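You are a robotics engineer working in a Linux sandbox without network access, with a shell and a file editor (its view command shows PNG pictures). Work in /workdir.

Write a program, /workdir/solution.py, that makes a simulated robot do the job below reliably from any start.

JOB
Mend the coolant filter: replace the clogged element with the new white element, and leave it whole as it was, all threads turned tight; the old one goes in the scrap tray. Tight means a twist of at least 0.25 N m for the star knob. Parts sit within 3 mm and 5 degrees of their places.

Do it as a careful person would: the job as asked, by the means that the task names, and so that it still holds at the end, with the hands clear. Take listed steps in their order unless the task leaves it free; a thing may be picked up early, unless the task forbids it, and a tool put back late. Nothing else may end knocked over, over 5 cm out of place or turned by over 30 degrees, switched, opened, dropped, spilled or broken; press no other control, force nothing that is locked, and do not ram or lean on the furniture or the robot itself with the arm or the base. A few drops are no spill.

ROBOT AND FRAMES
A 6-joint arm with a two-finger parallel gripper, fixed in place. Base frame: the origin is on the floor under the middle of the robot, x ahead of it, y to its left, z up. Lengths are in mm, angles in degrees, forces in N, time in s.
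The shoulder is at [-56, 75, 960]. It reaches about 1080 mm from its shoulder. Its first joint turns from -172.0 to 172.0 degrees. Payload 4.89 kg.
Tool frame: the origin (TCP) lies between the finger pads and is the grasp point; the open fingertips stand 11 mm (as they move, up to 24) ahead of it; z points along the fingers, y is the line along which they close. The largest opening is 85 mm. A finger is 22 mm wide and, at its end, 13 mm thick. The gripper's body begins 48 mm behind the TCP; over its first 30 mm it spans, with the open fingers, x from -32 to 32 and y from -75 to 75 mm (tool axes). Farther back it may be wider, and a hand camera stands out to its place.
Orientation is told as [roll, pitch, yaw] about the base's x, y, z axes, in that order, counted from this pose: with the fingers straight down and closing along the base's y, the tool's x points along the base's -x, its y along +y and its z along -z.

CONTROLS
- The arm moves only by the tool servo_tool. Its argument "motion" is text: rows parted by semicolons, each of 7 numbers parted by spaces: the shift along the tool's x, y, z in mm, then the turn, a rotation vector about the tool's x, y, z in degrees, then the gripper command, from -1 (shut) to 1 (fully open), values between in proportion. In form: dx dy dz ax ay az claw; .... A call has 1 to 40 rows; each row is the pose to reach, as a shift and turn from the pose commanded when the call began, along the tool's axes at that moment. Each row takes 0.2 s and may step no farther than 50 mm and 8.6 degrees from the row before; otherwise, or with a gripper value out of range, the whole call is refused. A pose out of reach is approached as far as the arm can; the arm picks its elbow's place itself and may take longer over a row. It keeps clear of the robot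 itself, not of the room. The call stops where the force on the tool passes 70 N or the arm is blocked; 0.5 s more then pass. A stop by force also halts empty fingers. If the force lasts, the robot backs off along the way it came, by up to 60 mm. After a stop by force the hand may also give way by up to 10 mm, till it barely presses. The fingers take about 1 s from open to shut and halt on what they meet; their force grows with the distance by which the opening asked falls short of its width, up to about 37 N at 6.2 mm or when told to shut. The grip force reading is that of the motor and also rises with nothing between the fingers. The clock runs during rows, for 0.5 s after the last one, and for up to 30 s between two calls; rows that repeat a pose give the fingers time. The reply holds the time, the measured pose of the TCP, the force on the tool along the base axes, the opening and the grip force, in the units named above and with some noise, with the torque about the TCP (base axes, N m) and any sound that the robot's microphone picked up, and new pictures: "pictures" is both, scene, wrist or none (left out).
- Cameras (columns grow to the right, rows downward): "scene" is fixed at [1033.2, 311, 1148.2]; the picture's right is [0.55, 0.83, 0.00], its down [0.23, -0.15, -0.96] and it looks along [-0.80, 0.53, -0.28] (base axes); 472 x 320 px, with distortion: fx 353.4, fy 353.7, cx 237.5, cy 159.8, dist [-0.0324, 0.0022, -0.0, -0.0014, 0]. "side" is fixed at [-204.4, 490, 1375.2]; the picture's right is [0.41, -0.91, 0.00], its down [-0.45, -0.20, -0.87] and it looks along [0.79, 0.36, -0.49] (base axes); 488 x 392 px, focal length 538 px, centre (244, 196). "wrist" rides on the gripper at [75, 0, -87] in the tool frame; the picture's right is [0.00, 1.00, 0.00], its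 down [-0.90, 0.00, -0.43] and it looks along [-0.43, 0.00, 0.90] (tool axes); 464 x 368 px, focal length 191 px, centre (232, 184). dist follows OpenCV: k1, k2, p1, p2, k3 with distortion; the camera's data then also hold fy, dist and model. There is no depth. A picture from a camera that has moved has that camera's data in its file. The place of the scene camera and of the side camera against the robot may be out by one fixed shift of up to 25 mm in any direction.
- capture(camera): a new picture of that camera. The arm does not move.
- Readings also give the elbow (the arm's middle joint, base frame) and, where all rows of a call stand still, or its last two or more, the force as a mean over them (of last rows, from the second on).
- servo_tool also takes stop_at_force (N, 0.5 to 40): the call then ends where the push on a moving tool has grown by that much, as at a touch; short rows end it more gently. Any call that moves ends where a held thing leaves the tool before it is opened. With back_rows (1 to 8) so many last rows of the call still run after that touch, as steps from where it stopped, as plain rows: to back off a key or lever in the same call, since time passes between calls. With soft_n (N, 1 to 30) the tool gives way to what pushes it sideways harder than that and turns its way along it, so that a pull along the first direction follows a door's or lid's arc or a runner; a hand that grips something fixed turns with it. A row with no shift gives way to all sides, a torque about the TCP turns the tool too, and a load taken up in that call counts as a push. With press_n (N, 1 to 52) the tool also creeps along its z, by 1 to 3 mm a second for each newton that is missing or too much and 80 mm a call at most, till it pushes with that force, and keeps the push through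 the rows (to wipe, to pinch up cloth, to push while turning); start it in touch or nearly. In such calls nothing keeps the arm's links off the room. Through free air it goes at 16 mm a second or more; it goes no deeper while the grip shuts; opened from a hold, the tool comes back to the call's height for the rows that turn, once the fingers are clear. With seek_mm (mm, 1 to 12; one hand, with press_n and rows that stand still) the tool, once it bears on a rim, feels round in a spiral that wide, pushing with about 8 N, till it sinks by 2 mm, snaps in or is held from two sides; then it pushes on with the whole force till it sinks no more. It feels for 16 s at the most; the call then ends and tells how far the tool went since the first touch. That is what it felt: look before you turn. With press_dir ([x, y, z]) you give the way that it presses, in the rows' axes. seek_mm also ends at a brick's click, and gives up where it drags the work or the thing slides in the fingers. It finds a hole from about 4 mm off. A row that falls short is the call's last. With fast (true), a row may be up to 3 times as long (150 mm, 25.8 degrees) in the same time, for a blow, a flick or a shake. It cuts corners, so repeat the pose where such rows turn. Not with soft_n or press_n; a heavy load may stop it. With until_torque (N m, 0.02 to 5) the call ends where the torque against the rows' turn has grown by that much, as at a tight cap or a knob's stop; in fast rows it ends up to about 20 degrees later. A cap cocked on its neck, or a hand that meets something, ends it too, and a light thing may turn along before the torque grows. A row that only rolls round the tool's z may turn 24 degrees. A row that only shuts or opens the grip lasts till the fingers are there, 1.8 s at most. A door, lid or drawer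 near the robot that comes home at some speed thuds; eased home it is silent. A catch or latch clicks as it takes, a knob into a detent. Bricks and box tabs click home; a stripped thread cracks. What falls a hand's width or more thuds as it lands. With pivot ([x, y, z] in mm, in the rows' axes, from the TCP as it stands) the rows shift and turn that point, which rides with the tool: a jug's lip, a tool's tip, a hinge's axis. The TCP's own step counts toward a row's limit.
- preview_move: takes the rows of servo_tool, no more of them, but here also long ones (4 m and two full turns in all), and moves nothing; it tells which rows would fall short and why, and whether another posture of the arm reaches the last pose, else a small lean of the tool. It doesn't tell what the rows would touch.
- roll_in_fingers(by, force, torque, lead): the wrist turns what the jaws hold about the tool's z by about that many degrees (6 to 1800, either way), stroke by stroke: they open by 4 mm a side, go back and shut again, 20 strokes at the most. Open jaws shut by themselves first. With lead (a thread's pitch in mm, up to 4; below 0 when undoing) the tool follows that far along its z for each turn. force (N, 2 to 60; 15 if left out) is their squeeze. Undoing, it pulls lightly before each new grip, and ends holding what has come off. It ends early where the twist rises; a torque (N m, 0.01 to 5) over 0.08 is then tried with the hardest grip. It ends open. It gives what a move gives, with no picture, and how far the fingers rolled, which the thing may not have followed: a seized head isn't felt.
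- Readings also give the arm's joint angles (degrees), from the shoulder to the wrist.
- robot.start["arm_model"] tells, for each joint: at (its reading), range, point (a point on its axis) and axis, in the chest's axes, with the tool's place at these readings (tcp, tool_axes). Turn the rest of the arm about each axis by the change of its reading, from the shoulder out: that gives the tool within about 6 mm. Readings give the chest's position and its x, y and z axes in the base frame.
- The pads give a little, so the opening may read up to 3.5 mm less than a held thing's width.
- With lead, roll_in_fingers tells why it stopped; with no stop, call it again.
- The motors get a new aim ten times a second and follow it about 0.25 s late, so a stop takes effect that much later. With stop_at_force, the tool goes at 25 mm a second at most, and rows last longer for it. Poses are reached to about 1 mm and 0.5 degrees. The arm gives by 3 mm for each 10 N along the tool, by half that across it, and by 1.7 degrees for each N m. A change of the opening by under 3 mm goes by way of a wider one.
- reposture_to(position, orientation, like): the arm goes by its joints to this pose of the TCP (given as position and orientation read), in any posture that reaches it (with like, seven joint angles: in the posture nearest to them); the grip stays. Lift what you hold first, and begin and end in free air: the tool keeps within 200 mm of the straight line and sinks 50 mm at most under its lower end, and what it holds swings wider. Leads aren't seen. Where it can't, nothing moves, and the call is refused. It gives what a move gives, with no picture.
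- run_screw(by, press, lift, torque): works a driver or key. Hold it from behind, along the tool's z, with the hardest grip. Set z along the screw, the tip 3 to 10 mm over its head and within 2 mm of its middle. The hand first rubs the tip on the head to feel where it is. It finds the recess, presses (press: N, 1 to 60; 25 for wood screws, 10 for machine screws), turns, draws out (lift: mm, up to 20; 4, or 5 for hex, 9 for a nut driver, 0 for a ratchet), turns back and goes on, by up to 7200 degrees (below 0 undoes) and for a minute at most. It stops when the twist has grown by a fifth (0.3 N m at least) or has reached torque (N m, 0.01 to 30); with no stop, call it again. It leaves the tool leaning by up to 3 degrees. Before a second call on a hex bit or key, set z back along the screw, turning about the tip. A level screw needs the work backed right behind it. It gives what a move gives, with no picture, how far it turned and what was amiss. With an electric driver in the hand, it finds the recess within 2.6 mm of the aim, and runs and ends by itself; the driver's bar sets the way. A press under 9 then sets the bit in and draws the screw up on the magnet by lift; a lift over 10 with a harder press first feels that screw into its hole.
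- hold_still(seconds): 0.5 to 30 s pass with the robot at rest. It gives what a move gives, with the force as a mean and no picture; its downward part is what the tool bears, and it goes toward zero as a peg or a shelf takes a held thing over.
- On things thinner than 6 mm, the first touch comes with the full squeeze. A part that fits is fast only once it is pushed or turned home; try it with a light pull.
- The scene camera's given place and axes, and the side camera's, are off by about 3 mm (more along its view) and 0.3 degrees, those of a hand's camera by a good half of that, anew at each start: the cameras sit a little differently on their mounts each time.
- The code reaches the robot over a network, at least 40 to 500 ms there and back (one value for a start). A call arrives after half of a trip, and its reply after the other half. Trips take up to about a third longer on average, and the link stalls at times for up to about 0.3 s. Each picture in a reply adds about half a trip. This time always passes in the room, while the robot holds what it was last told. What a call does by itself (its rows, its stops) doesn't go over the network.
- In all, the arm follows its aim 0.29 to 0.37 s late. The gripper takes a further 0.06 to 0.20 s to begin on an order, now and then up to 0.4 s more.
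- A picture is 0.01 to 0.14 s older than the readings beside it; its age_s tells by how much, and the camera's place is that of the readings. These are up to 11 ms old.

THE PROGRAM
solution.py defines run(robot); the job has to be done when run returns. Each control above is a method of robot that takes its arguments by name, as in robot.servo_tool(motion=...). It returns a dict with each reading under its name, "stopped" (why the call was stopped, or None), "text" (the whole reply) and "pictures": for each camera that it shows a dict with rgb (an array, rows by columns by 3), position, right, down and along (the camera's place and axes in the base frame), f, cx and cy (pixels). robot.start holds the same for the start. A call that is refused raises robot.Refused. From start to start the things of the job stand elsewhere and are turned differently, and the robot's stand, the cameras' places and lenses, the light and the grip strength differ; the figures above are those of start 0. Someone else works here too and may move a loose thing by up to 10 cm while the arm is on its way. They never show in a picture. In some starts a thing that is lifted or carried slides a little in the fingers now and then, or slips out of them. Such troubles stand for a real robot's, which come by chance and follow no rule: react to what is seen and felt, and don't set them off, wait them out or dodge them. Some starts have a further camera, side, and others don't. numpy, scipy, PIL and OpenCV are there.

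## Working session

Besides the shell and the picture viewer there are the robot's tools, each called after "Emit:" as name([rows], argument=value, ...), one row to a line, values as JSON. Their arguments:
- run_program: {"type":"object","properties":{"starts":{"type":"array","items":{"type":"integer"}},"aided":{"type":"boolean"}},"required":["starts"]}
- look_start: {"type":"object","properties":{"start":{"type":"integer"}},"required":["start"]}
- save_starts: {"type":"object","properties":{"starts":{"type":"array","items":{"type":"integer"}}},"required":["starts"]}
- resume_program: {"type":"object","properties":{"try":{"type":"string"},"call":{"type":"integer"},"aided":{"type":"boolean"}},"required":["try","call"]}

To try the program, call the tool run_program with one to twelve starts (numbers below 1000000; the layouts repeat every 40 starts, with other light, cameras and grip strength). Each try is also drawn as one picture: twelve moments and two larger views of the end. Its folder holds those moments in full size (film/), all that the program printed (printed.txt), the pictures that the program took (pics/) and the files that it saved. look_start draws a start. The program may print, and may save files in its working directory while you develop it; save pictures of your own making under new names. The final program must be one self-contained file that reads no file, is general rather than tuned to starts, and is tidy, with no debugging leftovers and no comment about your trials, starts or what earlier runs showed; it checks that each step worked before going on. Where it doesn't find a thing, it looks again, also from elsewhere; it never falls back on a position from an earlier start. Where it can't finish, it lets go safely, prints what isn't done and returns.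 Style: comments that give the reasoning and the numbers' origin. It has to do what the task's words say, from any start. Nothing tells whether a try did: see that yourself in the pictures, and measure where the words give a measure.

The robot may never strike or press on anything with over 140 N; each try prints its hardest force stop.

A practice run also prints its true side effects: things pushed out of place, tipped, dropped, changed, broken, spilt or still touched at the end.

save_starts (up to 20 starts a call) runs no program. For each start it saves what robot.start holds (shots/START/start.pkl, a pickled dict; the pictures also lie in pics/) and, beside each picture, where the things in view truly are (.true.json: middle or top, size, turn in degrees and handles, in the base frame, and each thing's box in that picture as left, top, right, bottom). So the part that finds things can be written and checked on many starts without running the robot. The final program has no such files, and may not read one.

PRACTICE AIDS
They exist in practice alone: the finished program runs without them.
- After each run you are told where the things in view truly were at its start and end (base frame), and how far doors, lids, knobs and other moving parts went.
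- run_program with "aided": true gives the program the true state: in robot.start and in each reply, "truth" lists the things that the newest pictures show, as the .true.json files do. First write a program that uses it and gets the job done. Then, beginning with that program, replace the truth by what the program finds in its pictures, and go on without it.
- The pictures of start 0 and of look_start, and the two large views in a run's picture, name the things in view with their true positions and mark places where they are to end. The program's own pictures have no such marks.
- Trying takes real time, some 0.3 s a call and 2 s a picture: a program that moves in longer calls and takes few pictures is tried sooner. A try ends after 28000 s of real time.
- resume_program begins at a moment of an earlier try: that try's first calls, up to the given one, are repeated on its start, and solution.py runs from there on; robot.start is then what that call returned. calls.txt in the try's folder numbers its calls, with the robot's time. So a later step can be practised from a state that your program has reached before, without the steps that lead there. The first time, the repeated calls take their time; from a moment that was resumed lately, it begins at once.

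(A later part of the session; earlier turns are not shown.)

```bash
cd /workdir && ls -la && wc -l sol.py sol_v6.py solution.py && awk 'length>120' sol.py | wc -l
```

```text
total 1016
drwxr-xr-x   7 agent agent   4096 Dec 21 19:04 .
drwxr-xr-x  22 root  root    4096 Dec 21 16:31 ..
-rw-r--r--   1 agent agent   9975 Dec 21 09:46 aided1.py
-rw-r--r--   1 agent agent   1063 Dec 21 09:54 an1.py
-rw-r--r--   1 agent agent   3330 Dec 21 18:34 dev_tail.py
-rw-r--r--   1 agent agent    894 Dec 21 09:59 ds.py
-rw-r--r--   1 agent agent    860 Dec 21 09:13 ex1.py
-rw-r--r--   1 agent agent   1122 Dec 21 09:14 ex2.py
-rw-r--r--   1 agent agent    577 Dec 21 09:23 ex3.py
-rw-r--r--   1 agent agent   1504 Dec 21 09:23 ex4.py
-rw-r--r--   1 agent agent    576 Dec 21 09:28 ex5.py
-rw-r--r--   1 agent agent   1601 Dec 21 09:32 ex6.py
-rw-r--r--   1 agent agent   1133 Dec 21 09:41 ex7.py
-rw-r--r--   1 agent agent   5359 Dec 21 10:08 ex8.py
-rw-r--r--   1 agent agent    577 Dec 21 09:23 exh.py
-rw-r--r--   1 agent agent   1556 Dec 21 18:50 exp_collet.py
-rw-r--r--   1 agent agent   1830 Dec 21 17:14 exp_collet_data.py
-rw-r--r--   1 agent agent   1797 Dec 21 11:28 exp_drop.py
-rw-r--r--   1 agent agent    672 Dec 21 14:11 exp_resume.py
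-rw-r--r--   1 agent agent   1431 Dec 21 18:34 exp_slip.py
-rw-r--r--   1 agent agent   3647 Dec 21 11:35 fallen.pkl
-rw-r--r--   1 agent agent    746 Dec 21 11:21 lg.py
-rw-r--r--   1 agent agent    888 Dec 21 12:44 lg2.py
-rw-r--r--   1 agent agent    910 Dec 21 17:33 lg3.py
-rw-r--r--   1 agent agent   1639 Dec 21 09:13 lib0.py
-rw-r--r--   1 agent agent    702 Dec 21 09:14 mont.py
-rw-r--r--   1 agent agent   1057 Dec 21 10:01 mounts.pkl
-rw-r--r--   1 agent agent   1246 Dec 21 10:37 ov.py
drwxr-xr-x   2 agent agent   4096 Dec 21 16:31 pics
-rw-r--r--   1 agent agent    432 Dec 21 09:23 pk.py
drwxr-xr-x 286 agent agent  12288 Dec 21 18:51 runs
drwxr-xr-x  42 agent agent   4096 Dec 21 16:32 shots
-rw-r--r--   1 agent agent    426 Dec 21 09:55 sm.py
-rw-r--r--   1 agent agent  67877 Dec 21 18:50 sol.py
-rw-r--r--   1 agent agent  48202 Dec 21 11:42 sol_v1.py
-rw-r--r--   1 agent agent  55316 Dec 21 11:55 sol_v2.py
-rw-r--r--   1 agent agent  57982 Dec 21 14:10 sol_v3.py
-rw-r--r--   1 agent agent  59296 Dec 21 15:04 sol_v4.py
-rw-r--r--   1 agent agent  61105 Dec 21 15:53 sol_v5.py
-rw-r--r--   1 agent agent  62374 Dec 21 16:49 sol_v6.py
-rw-r--r--   1 agent agent  64151 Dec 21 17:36 sol_v6c.py
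-rw-r--r--   1 agent agent  72763 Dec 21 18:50 solution.py
-rw-r--r--   1 agent agent   1431 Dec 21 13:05 st1.py
drwxr-xr-x   3 agent agent   4096 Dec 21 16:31 start0
-rw-r--r--   1 agent agent    586 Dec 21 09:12 summ.py
-rw-r--r--   1 agent agent   1001 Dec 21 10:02 t1.py
-rw-r--r--   1 agent agent    528 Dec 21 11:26 t10.py
-rw-r--r--   1 agent agent    905 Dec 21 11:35 t11.py
-rw-r--r--   1 agent agent    874 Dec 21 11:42 t12.py
-rw-r--r--   1 agent agent    464 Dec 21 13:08 t13.py
-rw-r--r--   1 agent agent   1365 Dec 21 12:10 t14.py
-rw-r--r--   1 agent agent   1544 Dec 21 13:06 t15.py
-rw-r--r--   1 agent agent   1596 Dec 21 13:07 t16.py
-rw-r--r--   1 agent agent   1357 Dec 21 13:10 t17.py
-rw-r--r--   1 agent agent    548 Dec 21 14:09 t18.py
-rw-r--r--   1 agent agent    796 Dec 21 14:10 t19.py
-rw-r--r--   1 agent agent   2033 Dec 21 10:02 t2.py
-rw-r--r--   1 agent agent    557 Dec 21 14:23 t20.py
-rw-r--r--   1 agent agent    621 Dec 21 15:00 t21.py
-rw-r--r--   1 agent agent   1930 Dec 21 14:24 t22.py
-rw-r--r--   1 agent agent   1439 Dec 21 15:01 t23.py
-rw-r--r--   1 agent agent   2558 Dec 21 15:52 t24.py
-rw-r--r--   1 agent agent    789 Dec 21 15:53 t25.py
-rw-r--r--   1 agent agent    437 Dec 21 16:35 t26.py
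-rw-r--r--   1 agent agent    936 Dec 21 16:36 t27.py
-rw-r--r--   1 agent agent   2001 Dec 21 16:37 t28.py
-rw-r--r--   1 agent agent   1863 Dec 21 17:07 t29.py
-rw-r--r--   1 agent agent   1526 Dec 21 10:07 t3.py
-rw-r--r--   1 agent agent   1524 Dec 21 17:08 t30.py
-rw-r--r--   1 agent agent  29846 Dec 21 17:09 t31.pkl
-rw-r--r--   1 agent agent   2331 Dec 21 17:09 t31.py
-rw-r--r--   1 agent agent   2155 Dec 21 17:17 t32.py
-rw-r--r--   1 agent agent    965 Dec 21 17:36 t33.py
-rw-r--r--   1 agent agent    881 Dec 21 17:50 t34.py
-rw-r--r--   1 agent agent    999 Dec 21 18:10 t35.py
-rw-r--r--   1 agent agent   1308 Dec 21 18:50 t36.py
-rw-r--r--   1 agent agent    452 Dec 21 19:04 t37.py
-rw-r--r--   1 agent agent   2044 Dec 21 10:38 t4.py
-rw-r--r--   1 agent agent    728 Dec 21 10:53 t5.py
-rw-r--r--   1 agent agent   1126 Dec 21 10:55 t6.py
-rw-r--r--   1 agent agent    827 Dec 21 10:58 t7.py
-rw-r--r--   1 agent agent    312 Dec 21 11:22 t8.py
-rw-r--r--   1 agent agent 107135 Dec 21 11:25 t9.pkl
-rw-r--r--   1 agent agent   1418 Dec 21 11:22 t9.py
drwxr-xr-x   2 agent agent   4096 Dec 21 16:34 v
-rw-r--r--   1 agent agent   5833 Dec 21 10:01 vis.py
  1316 sol.py
  1222 sol_v6.py
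  1391 solution.py
  3929 total
0
```

```bash
cd /workdir && sed -n 1,420p sol.py
```

```text
"""Replace the coolant filter's clogged element, guided by the wrist camera and by touch.

Knob and canister come off and are parked on bare bench, the clogged element goes into the
scrap tray, and then the white element, the canister and the knob go on, as the leaflet shows.
Every part is looked for anew right before it is gripped, and again after it is let go. One that
has fallen is stood up again, and so is a collet that it has knocked over.
Lengths are in mm, angles in degrees, forces in N, twists in N m.
"""
from contextlib import suppress
from dataclasses import dataclass, field
from itertools import product

import cv2
import numpy as np
from scipy.optimize import minimize
from scipy.spatial.transform import Rotation

EAST, NORTH, UP = np.eye(3)
FLAT = np.array([1., 1., 0.])

# The hand, from the robot's description (tool frame).
CAMERA = np.array([75., 0., -87.])
FULL_OPENING = 85.
FINGER_REACH = 24.
WRIST_RADIUS = 62.      # of the housing at the forearm's end, as it shows in the pictures

# The filter's dimensions. Heights count from the bench, whose own height is measured.
USUAL_BENCH = 740.      # height of a work bench; only aims the first looks
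ROD_TOP = 144.
BLOCK_RADIUS = 62.      # the blue block with its plate and ports
LOW_THINGS = 45.        # block, tray, collets and tubes are all lower than this
PITCH = 1.25            # M8 thread, right-handed
TRAY_SIZE = np.array([120., 140.])
TRAY_RIM, TRAY_FLOOR = 30., 4.

TRAVEL = 205.           # TCP height at which empty fingers clear the knob by 20 mm
CARRY = ROD_TOP + 30    # a carried part's foot; it still clears the rod after a slide
HOVER = 36.             # TCP over a part for the last look: fingertips 12 mm above it
STROKE = 240.           # a multiple of the lobes' 60 degrees that the last joint can turn
TIGHT = 0.33            # the 0.25 N m asked for, and a third more for the reading's noise
LEANS = [0, -8, -16, -24, -32]      # tipping the fingers outward adds reach
MOST_LEAN = 45.         # with more, the camera or the wrist would touch the bench
ATTEMPTS = 10


class Mishap(Exception):
    """Something went wrong that another look and another attempt may mend."""


class Stuck(Exception):
    """The job cannot be finished."""


# ---------------------------------------------------------------- geometry

def turn(vector):
    return Rotation.from_rotvec(np.asarray(vector, float), degrees=True).as_matrix()


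def rotation_vector(matrix):
    return Rotation.from_matrix(matrix).as_rotvec(degrees=True)


def hand(yaw, lean=0.):
    """Tool axes with the fingers down. Where yaw is the bearing from the robot, the camera is on
    the robot's side, and a lean below zero tips the fingers outward, which adds reach."""
    return turn(UP * yaw) @ np.diag([-1., 1., -1.]) @ turn(NORTH * lean)


def heading(vector):
    return np.degrees(np.arctan2(vector[1], vector[0]))


def yaw_of(tool):
    return heading(np.cross(tool[:, 1], UP))


def any_yaw(preferred):
    return preferred + np.arange(0, 360, 15)


def wrap(angle, period=360.):
    return (angle + period / 2) % period - period / 2


def unit(vectors):
    return vectors / (np.linalg.norm(vectors, axis=-1, keepdims=True) + 1e-9)


def apart(a, b):
    """Distance as seen from above."""
    return np.linalg.norm((a - b)[..., :2], axis=-1)


def at_height(point, z):
    return np.array([point[0], point[1], z])


def circle(radius, count):
    angles = np.arange(count) * 2 * np.pi / count
    return radius * np.c_[np.cos(angles), np.sin(angles), np.zeros(count)]


def square(middle, reach, step):
    """A level grid of points, rows by columns by 3; x grows with the column, y with the row."""
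    offsets = np.arange(-reach, reach + 1, step)
    return middle + offsets[None, :, None] * EAST + offsets[:, None, None] * NORTH


def batches(items):
    return [items[first:first + 1000] for first in range(0, len(items), 1000)]


def climb(score, start, steps):
    """The nearest maximum of score, and its value."""
    simplex = start + np.vstack([np.zeros(len(steps)), np.diag(steps)])
    best = minimize(lambda x: -score(x), start, method='Nelder-Mead',
                    options=dict(initial_simplex=simplex, xatol=0.05, fatol=1e-3))
    return best.x, -best.fun


# ---------------------------------------------------------------- seeing

class Shape:
    """A turned part's edges, from its profile (radius, z), with the origin amid its top face."""

    def __init__(self, profile, holes=(), lobes=0., count=36):
        self.profile = profile = np.array(profile, float)
        self.radius, self.length, self.lobes = profile[:, 0].max(), -profile[-1, 1], lobes
        # Each ring of edge points lies between two faces, given by normals (outward, upward).
        faces = [(0, 1)] + [(-dz, dr) for dr, dz in np.diff(profile, axis=0)] + [(0, -1)]
        rings = [(r, z, faces[i:i + 2], count) for i, (r, z) in enumerate(profile)]
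        rings += [(r, z, [faces[0 if z == 0 else -1]] * 2, count // 3) for r, z in holes]
        edges = []
        for r, z, between, n in rings:
            out, phase = circle(1, n), np.arange(n)[:, None] * 12 * np.pi / n
            radius = r + lobes * np.cos(phase)
            tangent = unit(np.cross(UP, out) * radius - out * 6 * lobes * np.sin(phase))
            normals = [np.cross(tangent, UP) * outward + UP * up for outward, up in between]
            edges.append([out * radius + UP * z, tangent, *normals])
        self.points, self.tangents, *self.normals = np.concatenate(edges, axis=1)

    def outline(self, eyes):
        """Edge points, their tangents and whether they show, for each eye in the part's frame."""
        sight = eyes[:, None] - self.points
        above, below = ((sight * normal).sum(-1) > 0 for normal in self.normals)
        points, tangents = (np.broadcast_to(a, sight.shape) for a in (self.points, self.tangents))
        if self.lobes:      # the knob is black all over, so only its silhouette shows
            return points, tangents, above ^ below
        # A cylinder adds the two lines along which the sight grazes its side.
        graze = np.arccos(self.radius / np.maximum(apart(eyes, 0), self.radius))[:, None]
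        angles = np.arctan2(eyes[:, 1:2], eyes[:, :1]) + graze * np.repeat([-1, 1], 6)
        z = np.broadcast_to(-self.length * np.tile(np.linspace(0.25, 0.95, 6), 2), angles.shape)
        radius = np.interp(-z, -self.profile[:, 1], self.profile[:, 0])
        sides = np.dstack([radius * np.cos(angles), radius * np.sin(angles), z])
        return (np.hstack([points, sides]), np.hstack([tangents, np.zeros_like(sides) + UP]),
                np.hstack([above | below, np.broadcast_to(graze > 0.6, angles.shape)]))


class View:
    """A picture with its camera. A wrist picture also knows what the hand itself hides."""

    def __init__(self, picture, arm=None):
        self.rgb = np.float32(picture['rgb'])
        self.axes = np.array([picture[key] for key in ('right', 'down', 'along')], float)
        self.eye = np.array(picture['position'], float)
        self.focal = np.array([picture['f'], picture.get('fy', picture['f'])])
        self.middle = np.array([picture['cx'], picture['cy']]) - 0.5
        # Ratios of the colours (warmth, greenness) don't change with shade or exposure; the
        # third layer is the lightness. The 8 grey levels keep grain in the dark from counting.
        soft = cv2.GaussianBlur(self.rgb, (0, 0), 1.0)
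        red, green, blue = np.moveaxis(np.log(soft + 8), -1, 0)
        self.tint = np.dstack([red - blue, green - (red + blue) / 2, (red + green + blue) / 3])
        self.red = (red - green > 0.55) & (green - blue < 0.3)
        self.glare = soft.max(-1) > 250
        self.clear = np.ones(self.red.shape, np.float32)
        if arm is not None:
            self.tcp, self.tool = arm.tcp, arm.tool
            self._hide_hand(arm.opening)
            self.eye = self.eye + arm.tool @ arm.mount
            self.edges = [self._edge_tensor(blur) for blur in (0.7, 1.5)]

    def _hide_hand(self, opening):
        rows, columns = np.indices(self.clear.shape)
        rays = self.ray(np.dstack([columns, rows])) @ self.tool
        for x in (13, 0, -13):      # a finger is 22 mm wide; the hand's body begins at z = -48
            hit = CAMERA + rays * (x - CAMERA[0]) / np.minimum(rays[..., :1], -1e-6)
            outward, back = abs(hit[..., 1]) - opening / 2, FINGER_REACH + 2 - hit[..., 2]
            self.clear[(back > 0) & (-2 < outward) & (outward < 20 + back) | (hit[..., 2] < -48)] = 0

    def _edge_tensor(self, blur):
        """Gradient products over all colours: the canister differs from the bench mostly in hue."""
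        soft = cv2.GaussianBlur(self.rgb, (0, 0), blur)
        gx, gy = (cv2.Scharr(soft, -1, *order) * (blur / 32) for order in ((1, 0), (0, 1)))
        return np.dstack([(gx * gx).mean(-1), (2 * gx * gy).mean(-1), (gy * gy).mean(-1), self.clear])

    def ray(self, pixels):
        flat = (pixels - self.middle) / self.focal
        return unit(np.concatenate([flat, np.ones_like(flat[..., :1])], -1) @ self.axes)

    def project(self, points):
        local = (points - self.eye) @ self.axes.T
        return local[..., :2] / np.maximum(local[..., 2:], 1) * self.focal + self.middle

    def sample(self, layer, points):
        """A picture layer at a 2-D array of points in the room; zero outside the picture."""
        return cv2.remap(np.float32(layer), np.float32(self.project(points)), None, cv2.INTER_LINEAR)

    def match(self, shape, tops, frames, coarse=False):
        """How well each pose's outline lies on edges that run its way: about 0.5 for the real
        part, under 0.3 for clutter. Contrast saturates, so that one strong edge cannot win."""
        frames = np.broadcast_to(frames, (len(tops), 3, 3))
        points, tangents, shown = shape.outline(np.einsum('hi,hij->hj', self.eye - tops, frames))
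        back = frames.transpose(0, 2, 1)
        points = tops[:, None] + points @ back
        tx, ty = np.moveaxis(unit(self.project(points + tangents @ back) - self.project(points)), -1, 0)
        xx, xy, yy, clear = np.moveaxis(self.sample(self.edges[coarse], points), -1, 0)
        energy = xx * tx * tx + xy * tx * ty + yy * ty * ty
        across, along = np.sqrt(abs(xx + yy - energy)), np.sqrt(abs(energy))
        weight = shown * clear
        fit = (across - along) / (across + along + 6) * weight
        return fit.sum(1) / np.maximum(weight.sum(1), 0.6 * shown.sum(1) + 1e-6)

    def hide(self, shape, top, frame):
        """Mark what a held part covers as unseen."""
        rim = circle(shape.radius + 5, 16)
        corners = self.project(top + np.vstack([rim, rim - UP * (shape.length + 5)]) @ frame.T)
        cv2.fillConvexPoly(self.clear, cv2.convexHull(np.int32(corners)), 0)

    def red_patches(self, z):
        """(area, place) of each red patch, taken to lie at height z."""
        _, _, stats, middles = cv2.connectedComponentsWithStats(np.uint8(self.red))
        patches = []
        for pixels, ray in zip(stats[1:, cv2.CC_STAT_AREA], self.ray(middles[1:])):
            if ray[2] < 0:
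                distance = (z - self.eye[2]) / ray[2]
                patches.append((pixels * distance ** 2 / self.focal.prod(), self.eye + ray * distance))
        return patches

    def usual_tint(self, points):
        """The most common tint among these points; the median, drawn into the densest cluster."""
        tints = self.sample(self.tint, points)[self.sample(self.clear, points) > 0.99]
        usual = np.median(tints, axis=0)
        for share in (0.7, 0.5, 0.4, 0.3, 0.3):
            distance = np.linalg.norm((tints - usual) * [1, 1, 0.2], axis=1)
            usual = tints[distance <= np.quantile(distance, share)].mean(0)
        return usual


def joint_match(views, *poses):
    return np.mean([view.match(*poses) for view in views], axis=0)


@dataclass(eq=False)
class Part:
    name: str
    shape: Shape
    height: float
    width: float        # between the pads
    seat: float         # height of its top when fitted
    depth: float        # of the TCP under its top when gripped
    rests: tuple        # the tilts at which it can lie
    tints: tuple        # least and most warmth, greenness and lightness of its top over the bench's
    least_match: float = 0.3
    head: float = 1.    # the share of its length, from the top, that has its colour and its width
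    home: np.ndarray = None     # where a thing belongs that is no part of the filter
    top: np.ndarray = None
    frame: np.ndarray = field(default_factory=lambda: np.eye(3))
    last_held: np.ndarray = field(default_factory=UP.copy)      # the way its top pointed then
    on_rod: bool = True
    upset: bool = False     # it was dropped or lost, so it may lie anyhow

    @property
    def opening(self):
        return min(self.width + 22, FULL_OPENING)

    @property
    def tilt(self):
        return np.degrees(np.arccos(self.frame[2, 2].clip(-1, 1)))

    @property
    def upright(self):
        return self.tilt < 20

    @property
    def spin(self):
        return heading(self.frame[:, 0])

    @property
    def foot(self):
        """The spot under its middle, on whatever it rests."""
        return self.top - self.resting(self.frame)

    @property
    def astray(self):
        return 0. if self.home is None else apart(self.foot, self.home)

    def hull(self, frame):
        """Its outermost points, from its top; the two small rings stand for the knob's hub."""
        hub = circle(9.5, 12)
        return np.vstack([self.shape.points, hub, hub - UP * self.height]) @ frame.T

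    def resting(self, frame):
        """Where its top is, from its foot, when it is turned so."""
        return frame[:, 2] * FLAT * self.shape.length / 2 - UP * self.hull(frame)[:, 2].min()

    def column(self):
        """The top and the radius of an upright cylinder that holds it."""
        points = self.top + self.hull(self.frame)
        return at_height(self.foot, points[:, 2].max()), apart(points, self.foot).max()

    def frames(self, tilt):
        """The ways it can be turned at this tilt, in steps that the outline fit can bridge."""
        spins = np.arange(0, 60, 12) if self.shape.lobes else [self.spin]
        headings = any_yaw(0) if tilt % 180 else [0]
        return np.array([turn(turn(UP * toward) @ NORTH * tilt) @ turn(UP * spin)
                         for toward in headings for spin in spins])

    def adopt(self, options, least):
        """Take the best of these (match, top, frame, on_rod) as its pose, if that is good enough."""
        match, *pose = max(options, key=lambda option: option[0], default=[0])
        if match > least:
            self.top, self.frame, self.on_rod = pose
        return match > least


def make_parts():
    """Knob, canister, clogged and white element. Grey things are 0.15 warmer than the bluish
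    bench, brown ones 0.65. The grips leave the rod's tip 10 mm or more short of the palm, and the
    fingertips on the knob 5 mm over what it stands on. The knob lies on lobes and hub at 53 degrees."""
    star = Shape([(18.55, -1.7), (18.55, -12)], lobes=1.8, count=72)
    can = Shape([(23.8, 0), (27.8, -5.3), (27.8, -94)], holes=[(4.5, 0)])
    element = Shape([(19.5, 0), (19.9, -3.2), (19.9, -72)], holes=[(4.9, 0), (4.9, -72)])
    black, metal = ([-0.15, -0.15, -3], [0.4, 0.15, -0.08]), ([-0.1, -0.15, -0.45], [0.4, 0.15, 0.9])
    brown, white = ([0.4, -0.15, -1.3], [1.1, 0.25, 0.1]), ([-0.1, -0.15, -0.2], [0.4, 0.15, 1.2])
    return [Part('star knob', star, 26, 38, 160, -1, (53, 90, 180), black, least_match=0.4),
            Part('canister', can, 94, 56, 134, 16, (90, 180), metal),
            Part('clogged element', element, 72, 40, 118, 11, (90,), brown),
            Part('white element', element, 72, 40, 118, 11, (90,), white, on_rod=False)]


def make_collets():
    """Cones with a bright ring on top. They stand on the narrow end, so they tip over easily."""
    cone = Shape([(10.5, 0), (12, -2), (12, -12), (7.3, -40)], holes=[(3, 0)])
    rings = {'red': ([0.55, -0.8, -1.1], [1.8, -0.18, 0.3]), 'yellow': ([0.6, 0.15, -0.7], [1.8, 0.7, 0.5])}
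    return [Part(f'{colour} collet', cone, 40, 24, 0, -5, (83,), tints, least_match=0.25, head=0.2, on_rod=False)
            for colour, tints in rings.items()]


# ---------------------------------------------------------------- moving

class Arm:
    """The robot's calls, in base coordinates, with their stops turned into Mishaps."""

    def __init__(self, robot):
        self.robot = robot
        self.model = {key: np.array(value, float) for key, value in robot.start['arm_model'].items()}
        self.chest = np.array(robot.start['chest position'], float)
        self.chest_axes = np.array(robot.start['chest axes'], float).T
        self.foot = self.chest + self.chest_axes @ self.model['point'][0]
        self.mount = np.zeros(3)    # how far the wrist camera sits off its given place
        self.claw = 1.
        self.load = None            # width of what the fingers should be holding
        self._read(robot.start)

    def _read(self, reply):
        self.tcp = np.array(reply['position'], float)
        self.tool = Rotation.from_euler('xyz', reply['orientation'], degrees=True).as_matrix() @ hand(0)
        self.joints = np.array(reply['joint angles'], float)
        self.opening = reply['grip_width']
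        self.twist = abs(reply['moment'][2])

    def bearing(self, point):
        return heading(point - self.foot)

    def _forward(self, joints):
        """The TCP, the tool's axes, and each joint's axis with a point on it."""
        axes, origin, lines = self.chest_axes, self.chest, []
        for change, point, axis in zip(joints - self.model['at'], self.model['point'], self.model['axis']):
            lines.append((axes @ axis, origin + axes @ point))
            step = turn(axis * change)
            origin, axes = origin + axes @ (point - step @ point), axes @ step
        return origin + axes @ self.model['tcp'], axes @ self.model['tool_axes'].T, lines

    def solve(self, tcp, tool):
        """Joint angles for a pose in the present posture, or None if it is out of easy reach.
        A radian counts as 200 mm. The elbow stays 14 degrees short of straight."""
        joints = self.joints.copy()
        joints[0] += wrap(self.bearing(tcp) - self.bearing(self.tcp))
        joints[3] = max(joints[3], 40)
        joints[6] = wrap(joints[0] - yaw_of(tool))
        for _ in range(30):
            now, axes, lines = self._forward(joints)
            error = np.r_[tcp - now, 200 * np.radians(rotation_vector(tool @ axes.T))]
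            if np.linalg.norm(error) < 0.5:
                within = abs(joints - self.model['range'].mean(1)) <= np.ptp(self.model['range'], axis=1) / 2 - 5
                return joints if joints[3] > 14 and within[[0, 1, 4, 5, 6]].all() else None
            jacobian = np.array([np.r_[np.cross(axis, now - point), 200 * axis] for axis, point in lines]).T
            change = jacobian.T @ np.linalg.solve(jacobian @ jacobian.T + 100 * np.eye(6), error)
            joints += np.degrees(change).clip(-15, 15)
            joints[3] = max(joints[3], 8)
        return None

    def reaches(self, tcp, tool):
        return self.solve(tcp, tool) is not None

    def wrist(self, tcp, tool):
        """Points from the forearm's end to the second wrist joint, for a pose in reach."""
        lines = self._forward(self.solve(tcp, tool))[2]
        return np.linspace(lines[4][1], lines[5][1], 4)

    def span(self, z):
        """How far from its foot the arm gets at height z with the fingers straight down."""
        yaw = self.bearing(self.tcp)
        start, outward = at_height(self.foot, z), turn(UP * yaw) @ EAST
        return next((far for far in range(1080, 0, -10) if self.reaches(start + outward * far, hand(yaw))), 0)

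    def rows(self, rows, **options):
        motion = ';'.join(' '.join(f'{value:.3f}' for value in (*row, self.claw)) for row in rows)
        reply = self.robot.servo_tool(motion=motion, **options)
```

```bash
cd /workdir && sed -n 420,860p sol.py
```

```text
        reply = self.robot.servo_tool(motion=motion, **options)
        self._read(reply)
        stopped = reply['stopped'] or ''
        if self.load and (self.opening < self.load - 6 or 'left the tool' in stopped):
            self.load = None
            raise Mishap('it slipped out of the fingers')
        if 'passed its limit' in stopped or 'blocked' in stopped:
            raise Mishap('the hand ran into something')
        return reply

    def _way(self, tcp, swing, tip, step, bow=0.):
        """Poses from here to there, one row apart, on a line that bows so far toward the robot."""
        shift, inward = tcp - self.tcp, unit((self.foot - tcp) * FLAT)
        count = int(max((np.linalg.norm(shift) + np.pi * bow) / step, (abs(swing) + np.linalg.norm(tip)) / 8.3)) + 1
        return [(self.tcp + shift * share + inward * bow * np.sin(np.pi * share),
                 turn(UP * swing * share) @ self.tool @ turn(tip * share)) for share in np.arange(count + 1) / count]

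    def move(self, tcp, tool=None, step=40., touch=None):
        """Go straight to a pose; with touch, stop at that force. True if it stopped early."""
        tool = self.tool if tool is None else tool
        joints = self.solve(tcp, tool)
        if joints is None:
            raise Mishap('a pose is out of reach')
        # Swing the way round that keeps the last joint within its range.
        swing = wrap(yaw_of(tool) - yaw_of(self.tool))
        change = joints - self.joints
        swing += 360 * round((change[0] - change[6] - swing) / 360)
        tip = rotation_vector((turn(UP * swing) @ self.tool).T @ tool)
        way = self._way(tcp, swing, tip, step)
        if abs(swing) > 45 and touch is None:
            # Midway through a wide swing a leaning hand may need more reach than at either end.
            ways = (self._way(tcp, swing, tip, step, bow) for bow in (0, 80, 160))
            way = next((way for way in ways if all(self.reaches(*pose) for pose in way[2:-2:2])), way)
        options = {} if touch is None else {'stop_at_force': touch}
        for first in range(0, len(way) - 1, 20):    # 20 rows turn under 180 degrees, as rotation vectors must
            (origin, axes), *poses = way[first:first + 21]
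            if self.rows([np.r_[(p - origin) @ axes, rotation_vector(axes.T @ r)] for p, r in poses],
                         **options)['stopped']:
                return True
            place, axes = poses[-1]
            if np.linalg.norm(np.r_[place - self.tcp, rotation_vector(axes.T @ self.tool)]) > 12:
                raise Mishap('the arm fell short')
        return False

    def roll(self, angle, lead=0., **options):
        """Turn about the tool's z (clockwise from above), along a thread of that lead."""
        count = int(abs(angle) / 24.01) + 1
        angles = angle * np.arange(1, count + 1) / count
        return bool(self.rows([(0, 0, lead * a / 360, 0, 0, a) for a in angles], **options)['stopped'])

    def seek(self):
        """Feel for the hole, pressing straight down even where the hand leans."""
        self.rows(np.zeros((3, 6)), press_n=8, seek_mm=4, press_dir=[float(v) for v in -UP @ self.tool])

    def open(self, opening=FULL_OPENING):
        self.claw, self.load = 2 * opening / FULL_OPENING - 1, None
        if abs(self.opening - opening) > 2:
            self.rows(np.zeros((1, 6)))

    def shut(self, width):
        self.claw = -1.
        self.rows(np.zeros((1, 6)))
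        if not -4 < self.opening - width < 6:   # the pads give; the knob is 4 mm wider over its tips
            raise Mishap(f'the fingers shut to {self.opening:.0f} mm, not {width:.0f} mm')
        self.load = width

    def look(self):
        """A wrist picture; the still row lets the arm settle, as pictures lag the readings."""
        return View(self.rows(np.zeros((1, 6)), pictures='wrist')['pictures']['wrist'], self)


# ---------------------------------------------------------------- the bench and what is on it

class Scene:
    """What the wrist pictures have told so far."""
    REACH, CELL = 400, 5    # of the map of bare bench round the filter

    def __init__(self):
        self.parts = make_parts()
        self.bench = USUAL_BENCH
        self.axis = None        # where the rod's line meets the bench
        self.tint = None        # of the bench
        self.tray, self.tray_yaw = None, 0.
        self.cells = self.bare = self.ever_bare = None
        self.cramped = []       # spots at which the hand had no room
        self.ruled_out = []     # spots at which the part now sought only seemed to be

    def settle(self, axis):
        self.axis, self.bench = axis, axis[2]
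        self.cells = square(axis, self.REACH, self.CELL)
        self.bare, self.ever_bare = np.zeros((2, *self.cells.shape[:2]), bool)

    def _bare_in(self, view):
        """Which cells show the bench's own colour and no edge, as that of a thin tube (the
        lightness changing by 5 % a pixel, and well over the grain)."""
        plain = (abs(view.tint - self.tint) < [0.1, 0.06, 0.5]).all(-1) & ~view.glare
        slope = np.sqrt(view.edges[0][..., 0] + view.edges[0][..., 2]) / np.exp(view.tint[..., 2])
        plain &= slope < max(0.05, 8 * np.quantile(slope, 0.1))
        return view.sample(plain * view.clear, self.cells) > 0.6

    def map_bench(self, *views):
        """Add fresh looks to the map; they overrule older ones."""
        seen = np.any([view.sample(view.clear, self.cells) > 0.99 for view in views], axis=0)
        self.bare[seen] = np.any([self._bare_in(view) for view in views], axis=0)[seen]
        self.ever_bare |= self.bare

    def _on_map(self, layer, points):
        index = np.rint((points - self.cells[0, 0])[..., :2] / self.CELL).astype(int).clip(0, len(layer) - 1)
        return layer[index[..., 1], index[..., 0]]

    def _depth(self, region):
        """How far each cell lies inside a region of the map."""
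        return self.CELL * cv2.distanceTransform(np.pad(np.uint8(region), 1), cv2.DIST_L2, 5)[1:-1, 1:-1]

    def room(self, points, ignoring=None):
        """Distance from each point to the nearest cell that is not known to be bare. A part that
        is ignored also hid up to 12 mm of the bench behind it."""
        bare = self.bare
        if ignoring is not None:
            top, radius = ignoring.column()
            bare = bare | (apart(self.cells, top) < radius + 12)
        return self._on_map(self._depth(bare), points)

    def in_tray(self, points, margin=8):
        return (abs((points - self.tray) @ turn(UP * self.tray_yaw))[..., :2] < TRAY_SIZE / 2 - margin).all(-1)

    def columns(self, but):
        return [part.column() for part in self.parts if part is not but and part.top is not None]

    def footholds(self, part, near, reach):
        """Spots where a loose part can rest: off the block and the other parts, and in the tray or
        with some bare bench within 5 cm, which rules out the floor and the pictures on the leaflet."""
        feet = square(at_height(near, self.bench), reach, 3).reshape(-1, 3)
        in_tray = self.in_tray(feet)
        free = in_tray | (self._on_map(cv2.blur(np.float32(self.bare), (21, 21)), feet) > 0.2)
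        for top, radius in self.columns(part) + [(self.axis, BLOCK_RADIUS - 10)]:
            free &= apart(feet, top) > radius
        for spot in self.ruled_out:
            free &= apart(feet, spot) > 15
        if part.home is not None:   # a collet cannot roll into the tray, whose red would mislead
            free &= ~self.in_tray(feet, margin=-25)
        return (feet + in_tray[:, None] * UP * TRAY_FLOOR)[free]

    def newly_covered(self, views, part, near, reach):
        """The footholds in the tray, and those that were free but show no bench in these views."""
        self.map_bench(*views)
        feet = self.footholds(part, near, reach)
        was_free = self._on_map(self.ever_bare, feet) | (apart(feet, near) < 30)
        return feet[was_free & ~self._on_map(self.bare, feet) | self.in_tray(feet)]

    def find_tray(self, view, near, reach=200, cell=4):
        """Fit the tray's rectangle: red inside counts for it, other colours inside and red just
        outside count against it, and what is hidden counts neither way."""
        points = square(at_height(near, self.bench + TRAY_RIM / 2), reach, cell)
        red, clear = view.sample(view.red * view.clear, points), view.sample(view.clear, points)
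        best = least = 0.25     # so much of the tray must show

        def total(layer, mask):
            return cv2.filter2D(layer, -1, np.float32(mask), borderType=cv2.BORDER_CONSTANT)

        for yaw in range(0, 180, 6):
            beyond = (abs(square(0, 112, cell) @ turn(UP * yaw))[..., :2] - TRAY_SIZE / 2).max(-1)
            inside = beyond < 0
            score = (total(2 * red - clear, inside) - total(red, ~inside & (beyond < 20))) / inside.sum()
            score -= apart(points, near) / 5000     # where part of it is hidden, the nearest fit wins
            if score.max() > best:
                best = score.max()
                self.tray, self.tray_yaw = at_height(points.reshape(-1, 3)[score.argmax()], self.bench), yaw
        return best > least

    def _coloured_like(self, view, part, tops, frame):
        """Whether the part's colour shows in each pose: on its top if upright, else at both ends
        and amid its side, which may be darker. A top with the bench's own colour is just the
        bench, ringed by a tube's bend; a shiny side may well mirror it, though."""
        fallen, like = frame[2, 2] < 0.9, True
        along = np.outer([0.15, 0.5, 0.85], frame[:, 2] * part.height * part.head)
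        for spot in circle(4, 8) - along[:, None] if fallen else [circle(min(12, 0.3 * part.width), 8)]:
            tint = np.median(view.sample(view.tint, tops[:, None] + spot), axis=1) - self.tint
            like &= ((view.sample(view.clear, tops[:, None] + spot).min(1) > 0.9)
                     & (tint + fallen * UP > part.tints[0]).all(1) & (tint < part.tints[1]).all(1)
                     & (fallen | (abs(tint) > [0.05, 0.04, 0.08]).any(1)))
        return like

    def _refine(self, views, part, foot, frame, ways):
        """Shift a pose along two ways and turn it until it fits best: (match, top, frame). Only an
        upset part may lean, as on a tube, and only where that gains 0.01 for each degree."""
        axes = np.eye(3)[[part.upset, part.upset, part.shape.lobes > 0 or abs(frame[2, 2]) < 0.9]]

        def pose(x):
            turned = turn(x[2:] @ axes) @ frame
            return foot + x[:2] @ ways + part.resting(turned), turned

        def fit(x, coarse):
            top, turned = pose(x)
            return joint_match(views, part.shape, top[None], turned, coarse)[0] - 0.01 * apart(x[2:] @ axes, 0)

        x, steps = np.zeros(2 + len(axes)), np.array([1, 1] + [2] * len(axes))
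        x, _ = climb(lambda x: fit(x, True), x, 1.5 * steps)
        x, score = climb(lambda x: fit(x, False), x, 0.5 * steps)
        return (score, *pose(x))

    def _fits(self, views, part, feet, tilt=0, ways=np.array([EAST, NORTH])):
        """Up to four different poses at these feet that fit well: (match, top, frame)."""
        frames, fits = part.frames(tilt), []
        scores = np.zeros((len(frames), len(feet)))
        for row, frame in enumerate(frames):
            tops = feet + part.resting(frame)
            like = [self._coloured_like(views[0], part, batch, frame) for batch in batches(tops)]
            for batch in batches(np.flatnonzero(np.concatenate([[], *like]))):
                scores[row, batch] = joint_match(views, part.shape, tops[batch], frame, True)
        while len(fits) < 4 and scores.max(initial=0) > max([0.1] + [fit[0] / 2 for fit in fits]):
            row, column = np.unravel_index(scores.argmax(), scores.shape)
            fits.append(self._refine(views, part, feet[column], frames[row], ways))
            scores[np.ix_(frames[:, :, 2] @ frames[row, :, 2] > 0.7,
                          np.linalg.norm(feet - feet[column], axis=1) < 12)] = 0
        return fits

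    def find_level(self, view, part, near, reach):
        """The upright part's top and frame, looked for at the height of near; or None."""
        fits = self._fits([view], part, square(near - UP * part.height, reach, 3).reshape(-1, 3))
        score, *pose = max(fits, key=lambda fit: fit[0], default=[0])
        return pose if score > part.least_match else None

    def find(self, view, part, near, reach):
        """Look for the part on the rod, and upright on the bench within reach of near, and note its
        pose. On the rod or right where it last was, a slightly poorer match will do."""
        last = np.full(3, np.inf) if part.top is None else part.top
        options = [(score + 0.05 * (apart(top, last) < 6), top, frame, False)
                   for score, top, frame in self._fits([view], part, self.footholds(part, near, reach))]
        if apart(last, self.axis) < 30:
            feet = self.axis + np.arange(part.seat - part.height - 4, ROD_TOP + 3, 2)[:, None] * UP
            ways = np.array([UP, unit(np.cross(view.eye - self.axis, UP))])
            options += [(score + 0.05, top, frame, True)
                        for score, top, frame in self._fits([view], part, feet, ways=ways)
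                        if apart(top, self.axis) < 3 and top[2] > self.bench + part.seat - 10]
            if part.upset and not part.shape.lobes:
                # A hollow part that falls back may hang askew on the rod's tip. The canister has
                # 6 mm of play round the element, which lets it lean by 11 degrees.
                feet = square(self.axis + UP * (ROD_TOP + 2 - part.height), 3, 3).reshape(-1, 3)
                options += [(*fit, True) for tilt in (5, 10) for fit in self._fits([view], part, feet, tilt)]
        return part.adopt(options, part.least_match)

    def find_anyhow(self, views, part, feet, unlikely=()):
        """Look for the part in every way that it can rest, and note its pose. Among so many poses
        some fit clutter, so several views must agree; one of them may be blocked, though. Turned
        end for end it fits nearly as well, and then the way it pointed when last held decides.
        At the unlikely tilts it must fit better."""
        options = [(score + 0.03 * frame[:, 2] @ part.last_held - 0.05 * (tilt in unlikely), top, frame, False)
                   for tilt in (0, *part.rests, *unlikely)
                   for score, top, frame in self._fits(views, part, feet, tilt)]
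        return part.adopt(options, part.least_match - 0.1)

    def gap(self, part, tcp, middles, radii):
        """The least gap between some balls and everything but this part and what the TCP is over."""
        gaps = [(apart(middles, top) - radius - 2, middles[:, 2] - top[2])
                for top, radius in self.columns(part) + [(self.axis + UP * ROD_TOP, 4)]
                if apart(tcp, self.axis) > 30 or apart(top, self.axis) > 10]
        gaps.append((self.room(middles, ignoring=part), middles[:, 2] - self.bench - LOW_THINGS))
        beside, above = np.moveaxis(gaps, 1, 0)
        outside = np.hypot(beside.clip(0), above.clip(0)) + np.maximum(beside, above).clip(None, 0)
        return (outside - radii).min()

    def clearance(self, part, tcp, tool):
        """The room that the open hand has. It is taken as balls round its fingertips, knuckles,
        body, the two boxes at its wrist, and the last joint."""
        half = part.opening / 2
        balls = np.array([(0, side * (half + out), z, radius) for side in (-1, 1) for out, z, radius in
                          ((6, 12, 12), (10, -10, 13), (15, -35, 18), (8, -62, 26))]
                         + [(0, 0, -85, 36), (50, 0, -100, 24), (82, 0, -97, 28), (-48, 0, -115, 30),
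                            (0, 0, -160, 45), (0, 0, -240, 60)])
        return self.gap(part, tcp, tcp + balls[:, :3] @ tool.T, balls[:, 3])

    def parking_places(self, part, radius, spare, near):
        """Spots of bare bench, the best first: with room round them, not far from near, and with
        spare reach (given for each cell) in case someone moves the part by 10 cm. A part that
        topples there should not get to the bench's edge, taken as the hull round the bare cells."""
        others = [self.axis] + [top for top, _ in self.columns(part)]
        spacing = np.min([apart(self.cells, other) for other in others], axis=0)
        room = self.room(self.cells)
        possible = (room >= radius + 10) & (spacing >= 75) & (spare >= 15)
        if not possible.any():
            return []
        hull = cv2.convexHull(np.int32(np.argwhere(room > 20)[:, ::-1]))
        inland = 20 + self._depth(cv2.fillConvexPoly(np.zeros(room.shape, np.uint8), hull, 1))
        shunned, (knob, canister), places = list(self.cramped), self.parts[:2], []
        if part is knob and canister.on_rod:    # the tall canister, next to come off, has first choice
            shunned += self.parking_places(canister, canister.width / 2, spare, near)[:1]
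        merit = (room.clip(0, radius + 45) + 0.5 * spacing.clip(0, 130) + 0.6 * inland.clip(0, part.height + radius)
                 - 0.1 * apart(self.cells, near) - 0.3 * (100 - spare).clip(0)
                 - 0.5 * sum((130 - apart(self.cells, spot)).clip(0) for spot in shunned))
        while possible.any() and len(places) < 30:
            places.append(self.cells[possible][merit[possible].argmax()])
            possible &= apart(self.cells, places[-1]) > 25
        return places


# ---------------------------------------------------------------- the job

class Job:
    def __init__(self, robot):
        self.robot = robot
        self.arm = Arm(robot)
        self.scene = Scene()
        self.knob, self.canister, self.clogged, self.white = self.scene.parts
        self.held = None        # the part in the fingers, with its top and its axes in the tool frame
        self.held_top = self.held_frame = None
        self.twist = 0.         # that the knob has been tightened with
        self.bumps = []         # grip poses on the way to which the hand touched something
        self.first_survey = None
        self.troubled = False   # whether anything has gone wrong while a part was handled

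    # ---- getting about

    def rise(self, z):
        """Straight up to height z, or as high as the arm reaches there."""
        arm = self.arm
        for height in np.arange(z, arm.tcp[2] + 4, -15):
            if arm.reaches(at_height(arm.tcp, height), arm.tool):
                arm.move(at_height(arm.tcp, height), step=20)
                return

    def travel(self, tcp, tool):
        """Take the empty hand to a pose by a way that passes over everything on the bench."""
        arm, level = self.arm, self.scene.bench + TRAVEL
        self.rise(level)
        if tcp[2] < level:
            arm.move(at_height(tcp, level), tool)
        arm.move(tcp, tool)

    def look_at(self, point, distance, swing=0., lean=0., off=15.):
        """Look at a point from that far and that many degrees off the tool's z; at 15, it shows
        well clear of the fingers. Lean and swing give way as far as the arm's reach demands."""
        for share, extra in product((1, 0.7, 0.4), (0, -8, 8, -16, 16, -24, 24, -32, 32)):
            tool = hand(self.arm.bearing(point) + share * swing, lean + extra)
            tcp = point - tool @ (CAMERA + distance * turn(NORTH * -off) @ UP)
            if tcp[2] > self.scene.bench + TRAVEL - 10 and self.arm.reaches(tcp, tool):
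                if distance > 250:
                    self.rise(self.scene.bench + TRAVEL)
                self.arm.move(tcp, tool)
                return self.arm.look()
        raise Mishap('no pose gives that view')

    def posture(self, part, tcp_for, yaws, leans, least_room=-np.inf):
        """The TCP, given by tcp_for(tool), and the tool axes for gripping or setting down a part:
        attainable, and else with much room, little lean and near the first yaw."""
        options = []
        for yaw in yaws:
            for lean in leans:
                tool = hand(yaw, lean)
                tcp = tcp_for(tool)
                room = self.scene.clearance(part, tcp, tool)
                room -= 20 * sum(apart(tcp, place) < 15 and abs(tool[:, 1] @ axes[:, 1]) > 0.9
                                 for place, axes in self.bumps)
                cost = 0.04 * abs(wrap(yaw - yaws[0])) + 0.4 * abs(lean) - min(room, 20) - 3 * min(room, 5)
                if room > least_room:
                    options.append((cost, tcp, tool))
        for _, tcp, tool in sorted(options, key=lambda option: option[0]):
            if self.attainable(part, tcp, tool):
                return tcp, tool
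        raise Mishap('the hand cannot get there')

    def attainable(self, part, tcp, tool):
        """Whether a pose is in reach, also at carrying height, with room for the arm's wrist, which
        hangs low behind a hand that leans far."""
        arm = self.arm
        return (arm.reaches(tcp, tool) and arm.reaches(at_height(tcp, self.carrying_height(part, tool)), tool)
                and self.scene.gap(part, tcp, arm.wrist(tcp, tool), WRIST_RADIUS) > 5)

    def carrying_height(self, part, tool=None):
        """The TCP's height when this part is carried: as it is now held, else upright by its top."""
        if part is self.held and tool is not None:
            return self.scene.bench + CARRY + (part.resting(tool @ self.held_frame) - tool @ self.held_top)[2]
        return self.scene.bench + CARRY + part.height - part.depth

    # ---- finding things

    def leads(self):
        """Places worth a look: big red patches, as the scrap tray stands beside the filter; after
        those, a ring round the robot."""
        arm = self.arm
        pictures = self.robot.start['pictures'].values()
        patches = [patch for picture in pictures for patch in View(picture).red_patches(USUAL_BENCH + 15)]
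        for area, place in sorted(patches, key=lambda patch: -patch[0])[:4]:
            if area > 2500 and apart(place, arm.foot) < 1200:   # a seventh of the tray
                yield place
        first = arm.bearing(arm.tcp)
        for swing in (0, 35, 70, 35, 0, -35, -70, -105):
            yield at_height(arm.foot, USUAL_BENCH) + turn(UP * (first + swing)) @ EAST * 800

    def find_filter(self):
        for lead in self.leads():
            # The hand stays 20 cm short of the lead, off the machines that may stand beyond it.
            for short, lean in ((30, -12), (150, 0)):
                try:
                    aim = lead - short * unit((lead - self.arm.foot) * FLAT)
                    found = self.spot_knob(self.look_at(aim, 440, lean=lean), lead)
                    if found:
                        return self.measure_filter(*found)
                except Mishap as mishap:
                    print(f'Looking for the filter: {mishap}.')
        raise Stuck('the filter was not found')

    def spot_knob(self, view, near):
        """The knob's top and frame, if it shows beside the tray. The leaflet has pictures of the
        knob too, so the canister's outline must show under it (about 0.23; by chance 0.05)."""
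        scene, knob = self.scene, self.knob
        if not scene.find_tray(view, near, reach=400):
            return None
        scene.tint = view.usual_tint(square(scene.tray, 110, 4))
        found = scene.find_level(view, knob, scene.tray + UP * knob.seat, 320)
        if not found or view.match(self.canister.shape, found[0][None] - UP * knob.height, np.eye(3))[0] < 0.12:
            return None
        scene.tint = view.usual_tint(square(found[0] - UP * knob.seat, 200, 5))
        return found

    def measure_filter(self, top, frame):
        """Sight the knob from all round. The lines of sight must meet, which gives both the rod's
        axis and how far the camera sits off its given place. Leaning the hand tells the height,
        and sighting through different parts of the picture the camera's place along its view."""
        arm, scene, knob = self.arm, self.scene, self.knob
        equations, values = [0.1 * np.eye(3, 6, 3)], [np.zeros(3)]    # sights 0.2 mm, mount 2 mm
        for stance in ((200, 0, 0, 15), (150, 120, 0, 32), (152, 60, 18, 5), (150, 0, -22, 15),
                       (150, -60, 0, 32), (160, -90, 18, 32), (150, -120, -22, 5)):
            view = self.look_at(top, *stance)
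            found = scene.find_level(view, knob, top, 24)
            if found:
                top, frame = found
                sight = unit(top - view.eye)
                across = np.eye(3) - np.outer(sight, sight)
                equations.append(np.hstack([across, -across @ view.tool]))
                values.append(across @ view.eye)
        matrix, values = np.vstack(equations), np.concatenate(values)
        solution = np.linalg.lstsq(matrix, values, rcond=None)[0]
        if len(equations) < 5 or abs(matrix @ solution - values).max() > 1.5:
            raise Mishap('the sightings of the knob do not agree')
        knob.top, knob.frame, arm.mount = solution[:3], frame, solution[3:]
        scene.settle(knob.top - UP * knob.seat)
        for part in (self.canister, self.clogged):
            part.top = scene.axis + UP * part.seat

    def survey(self, point, swing, sought):
```

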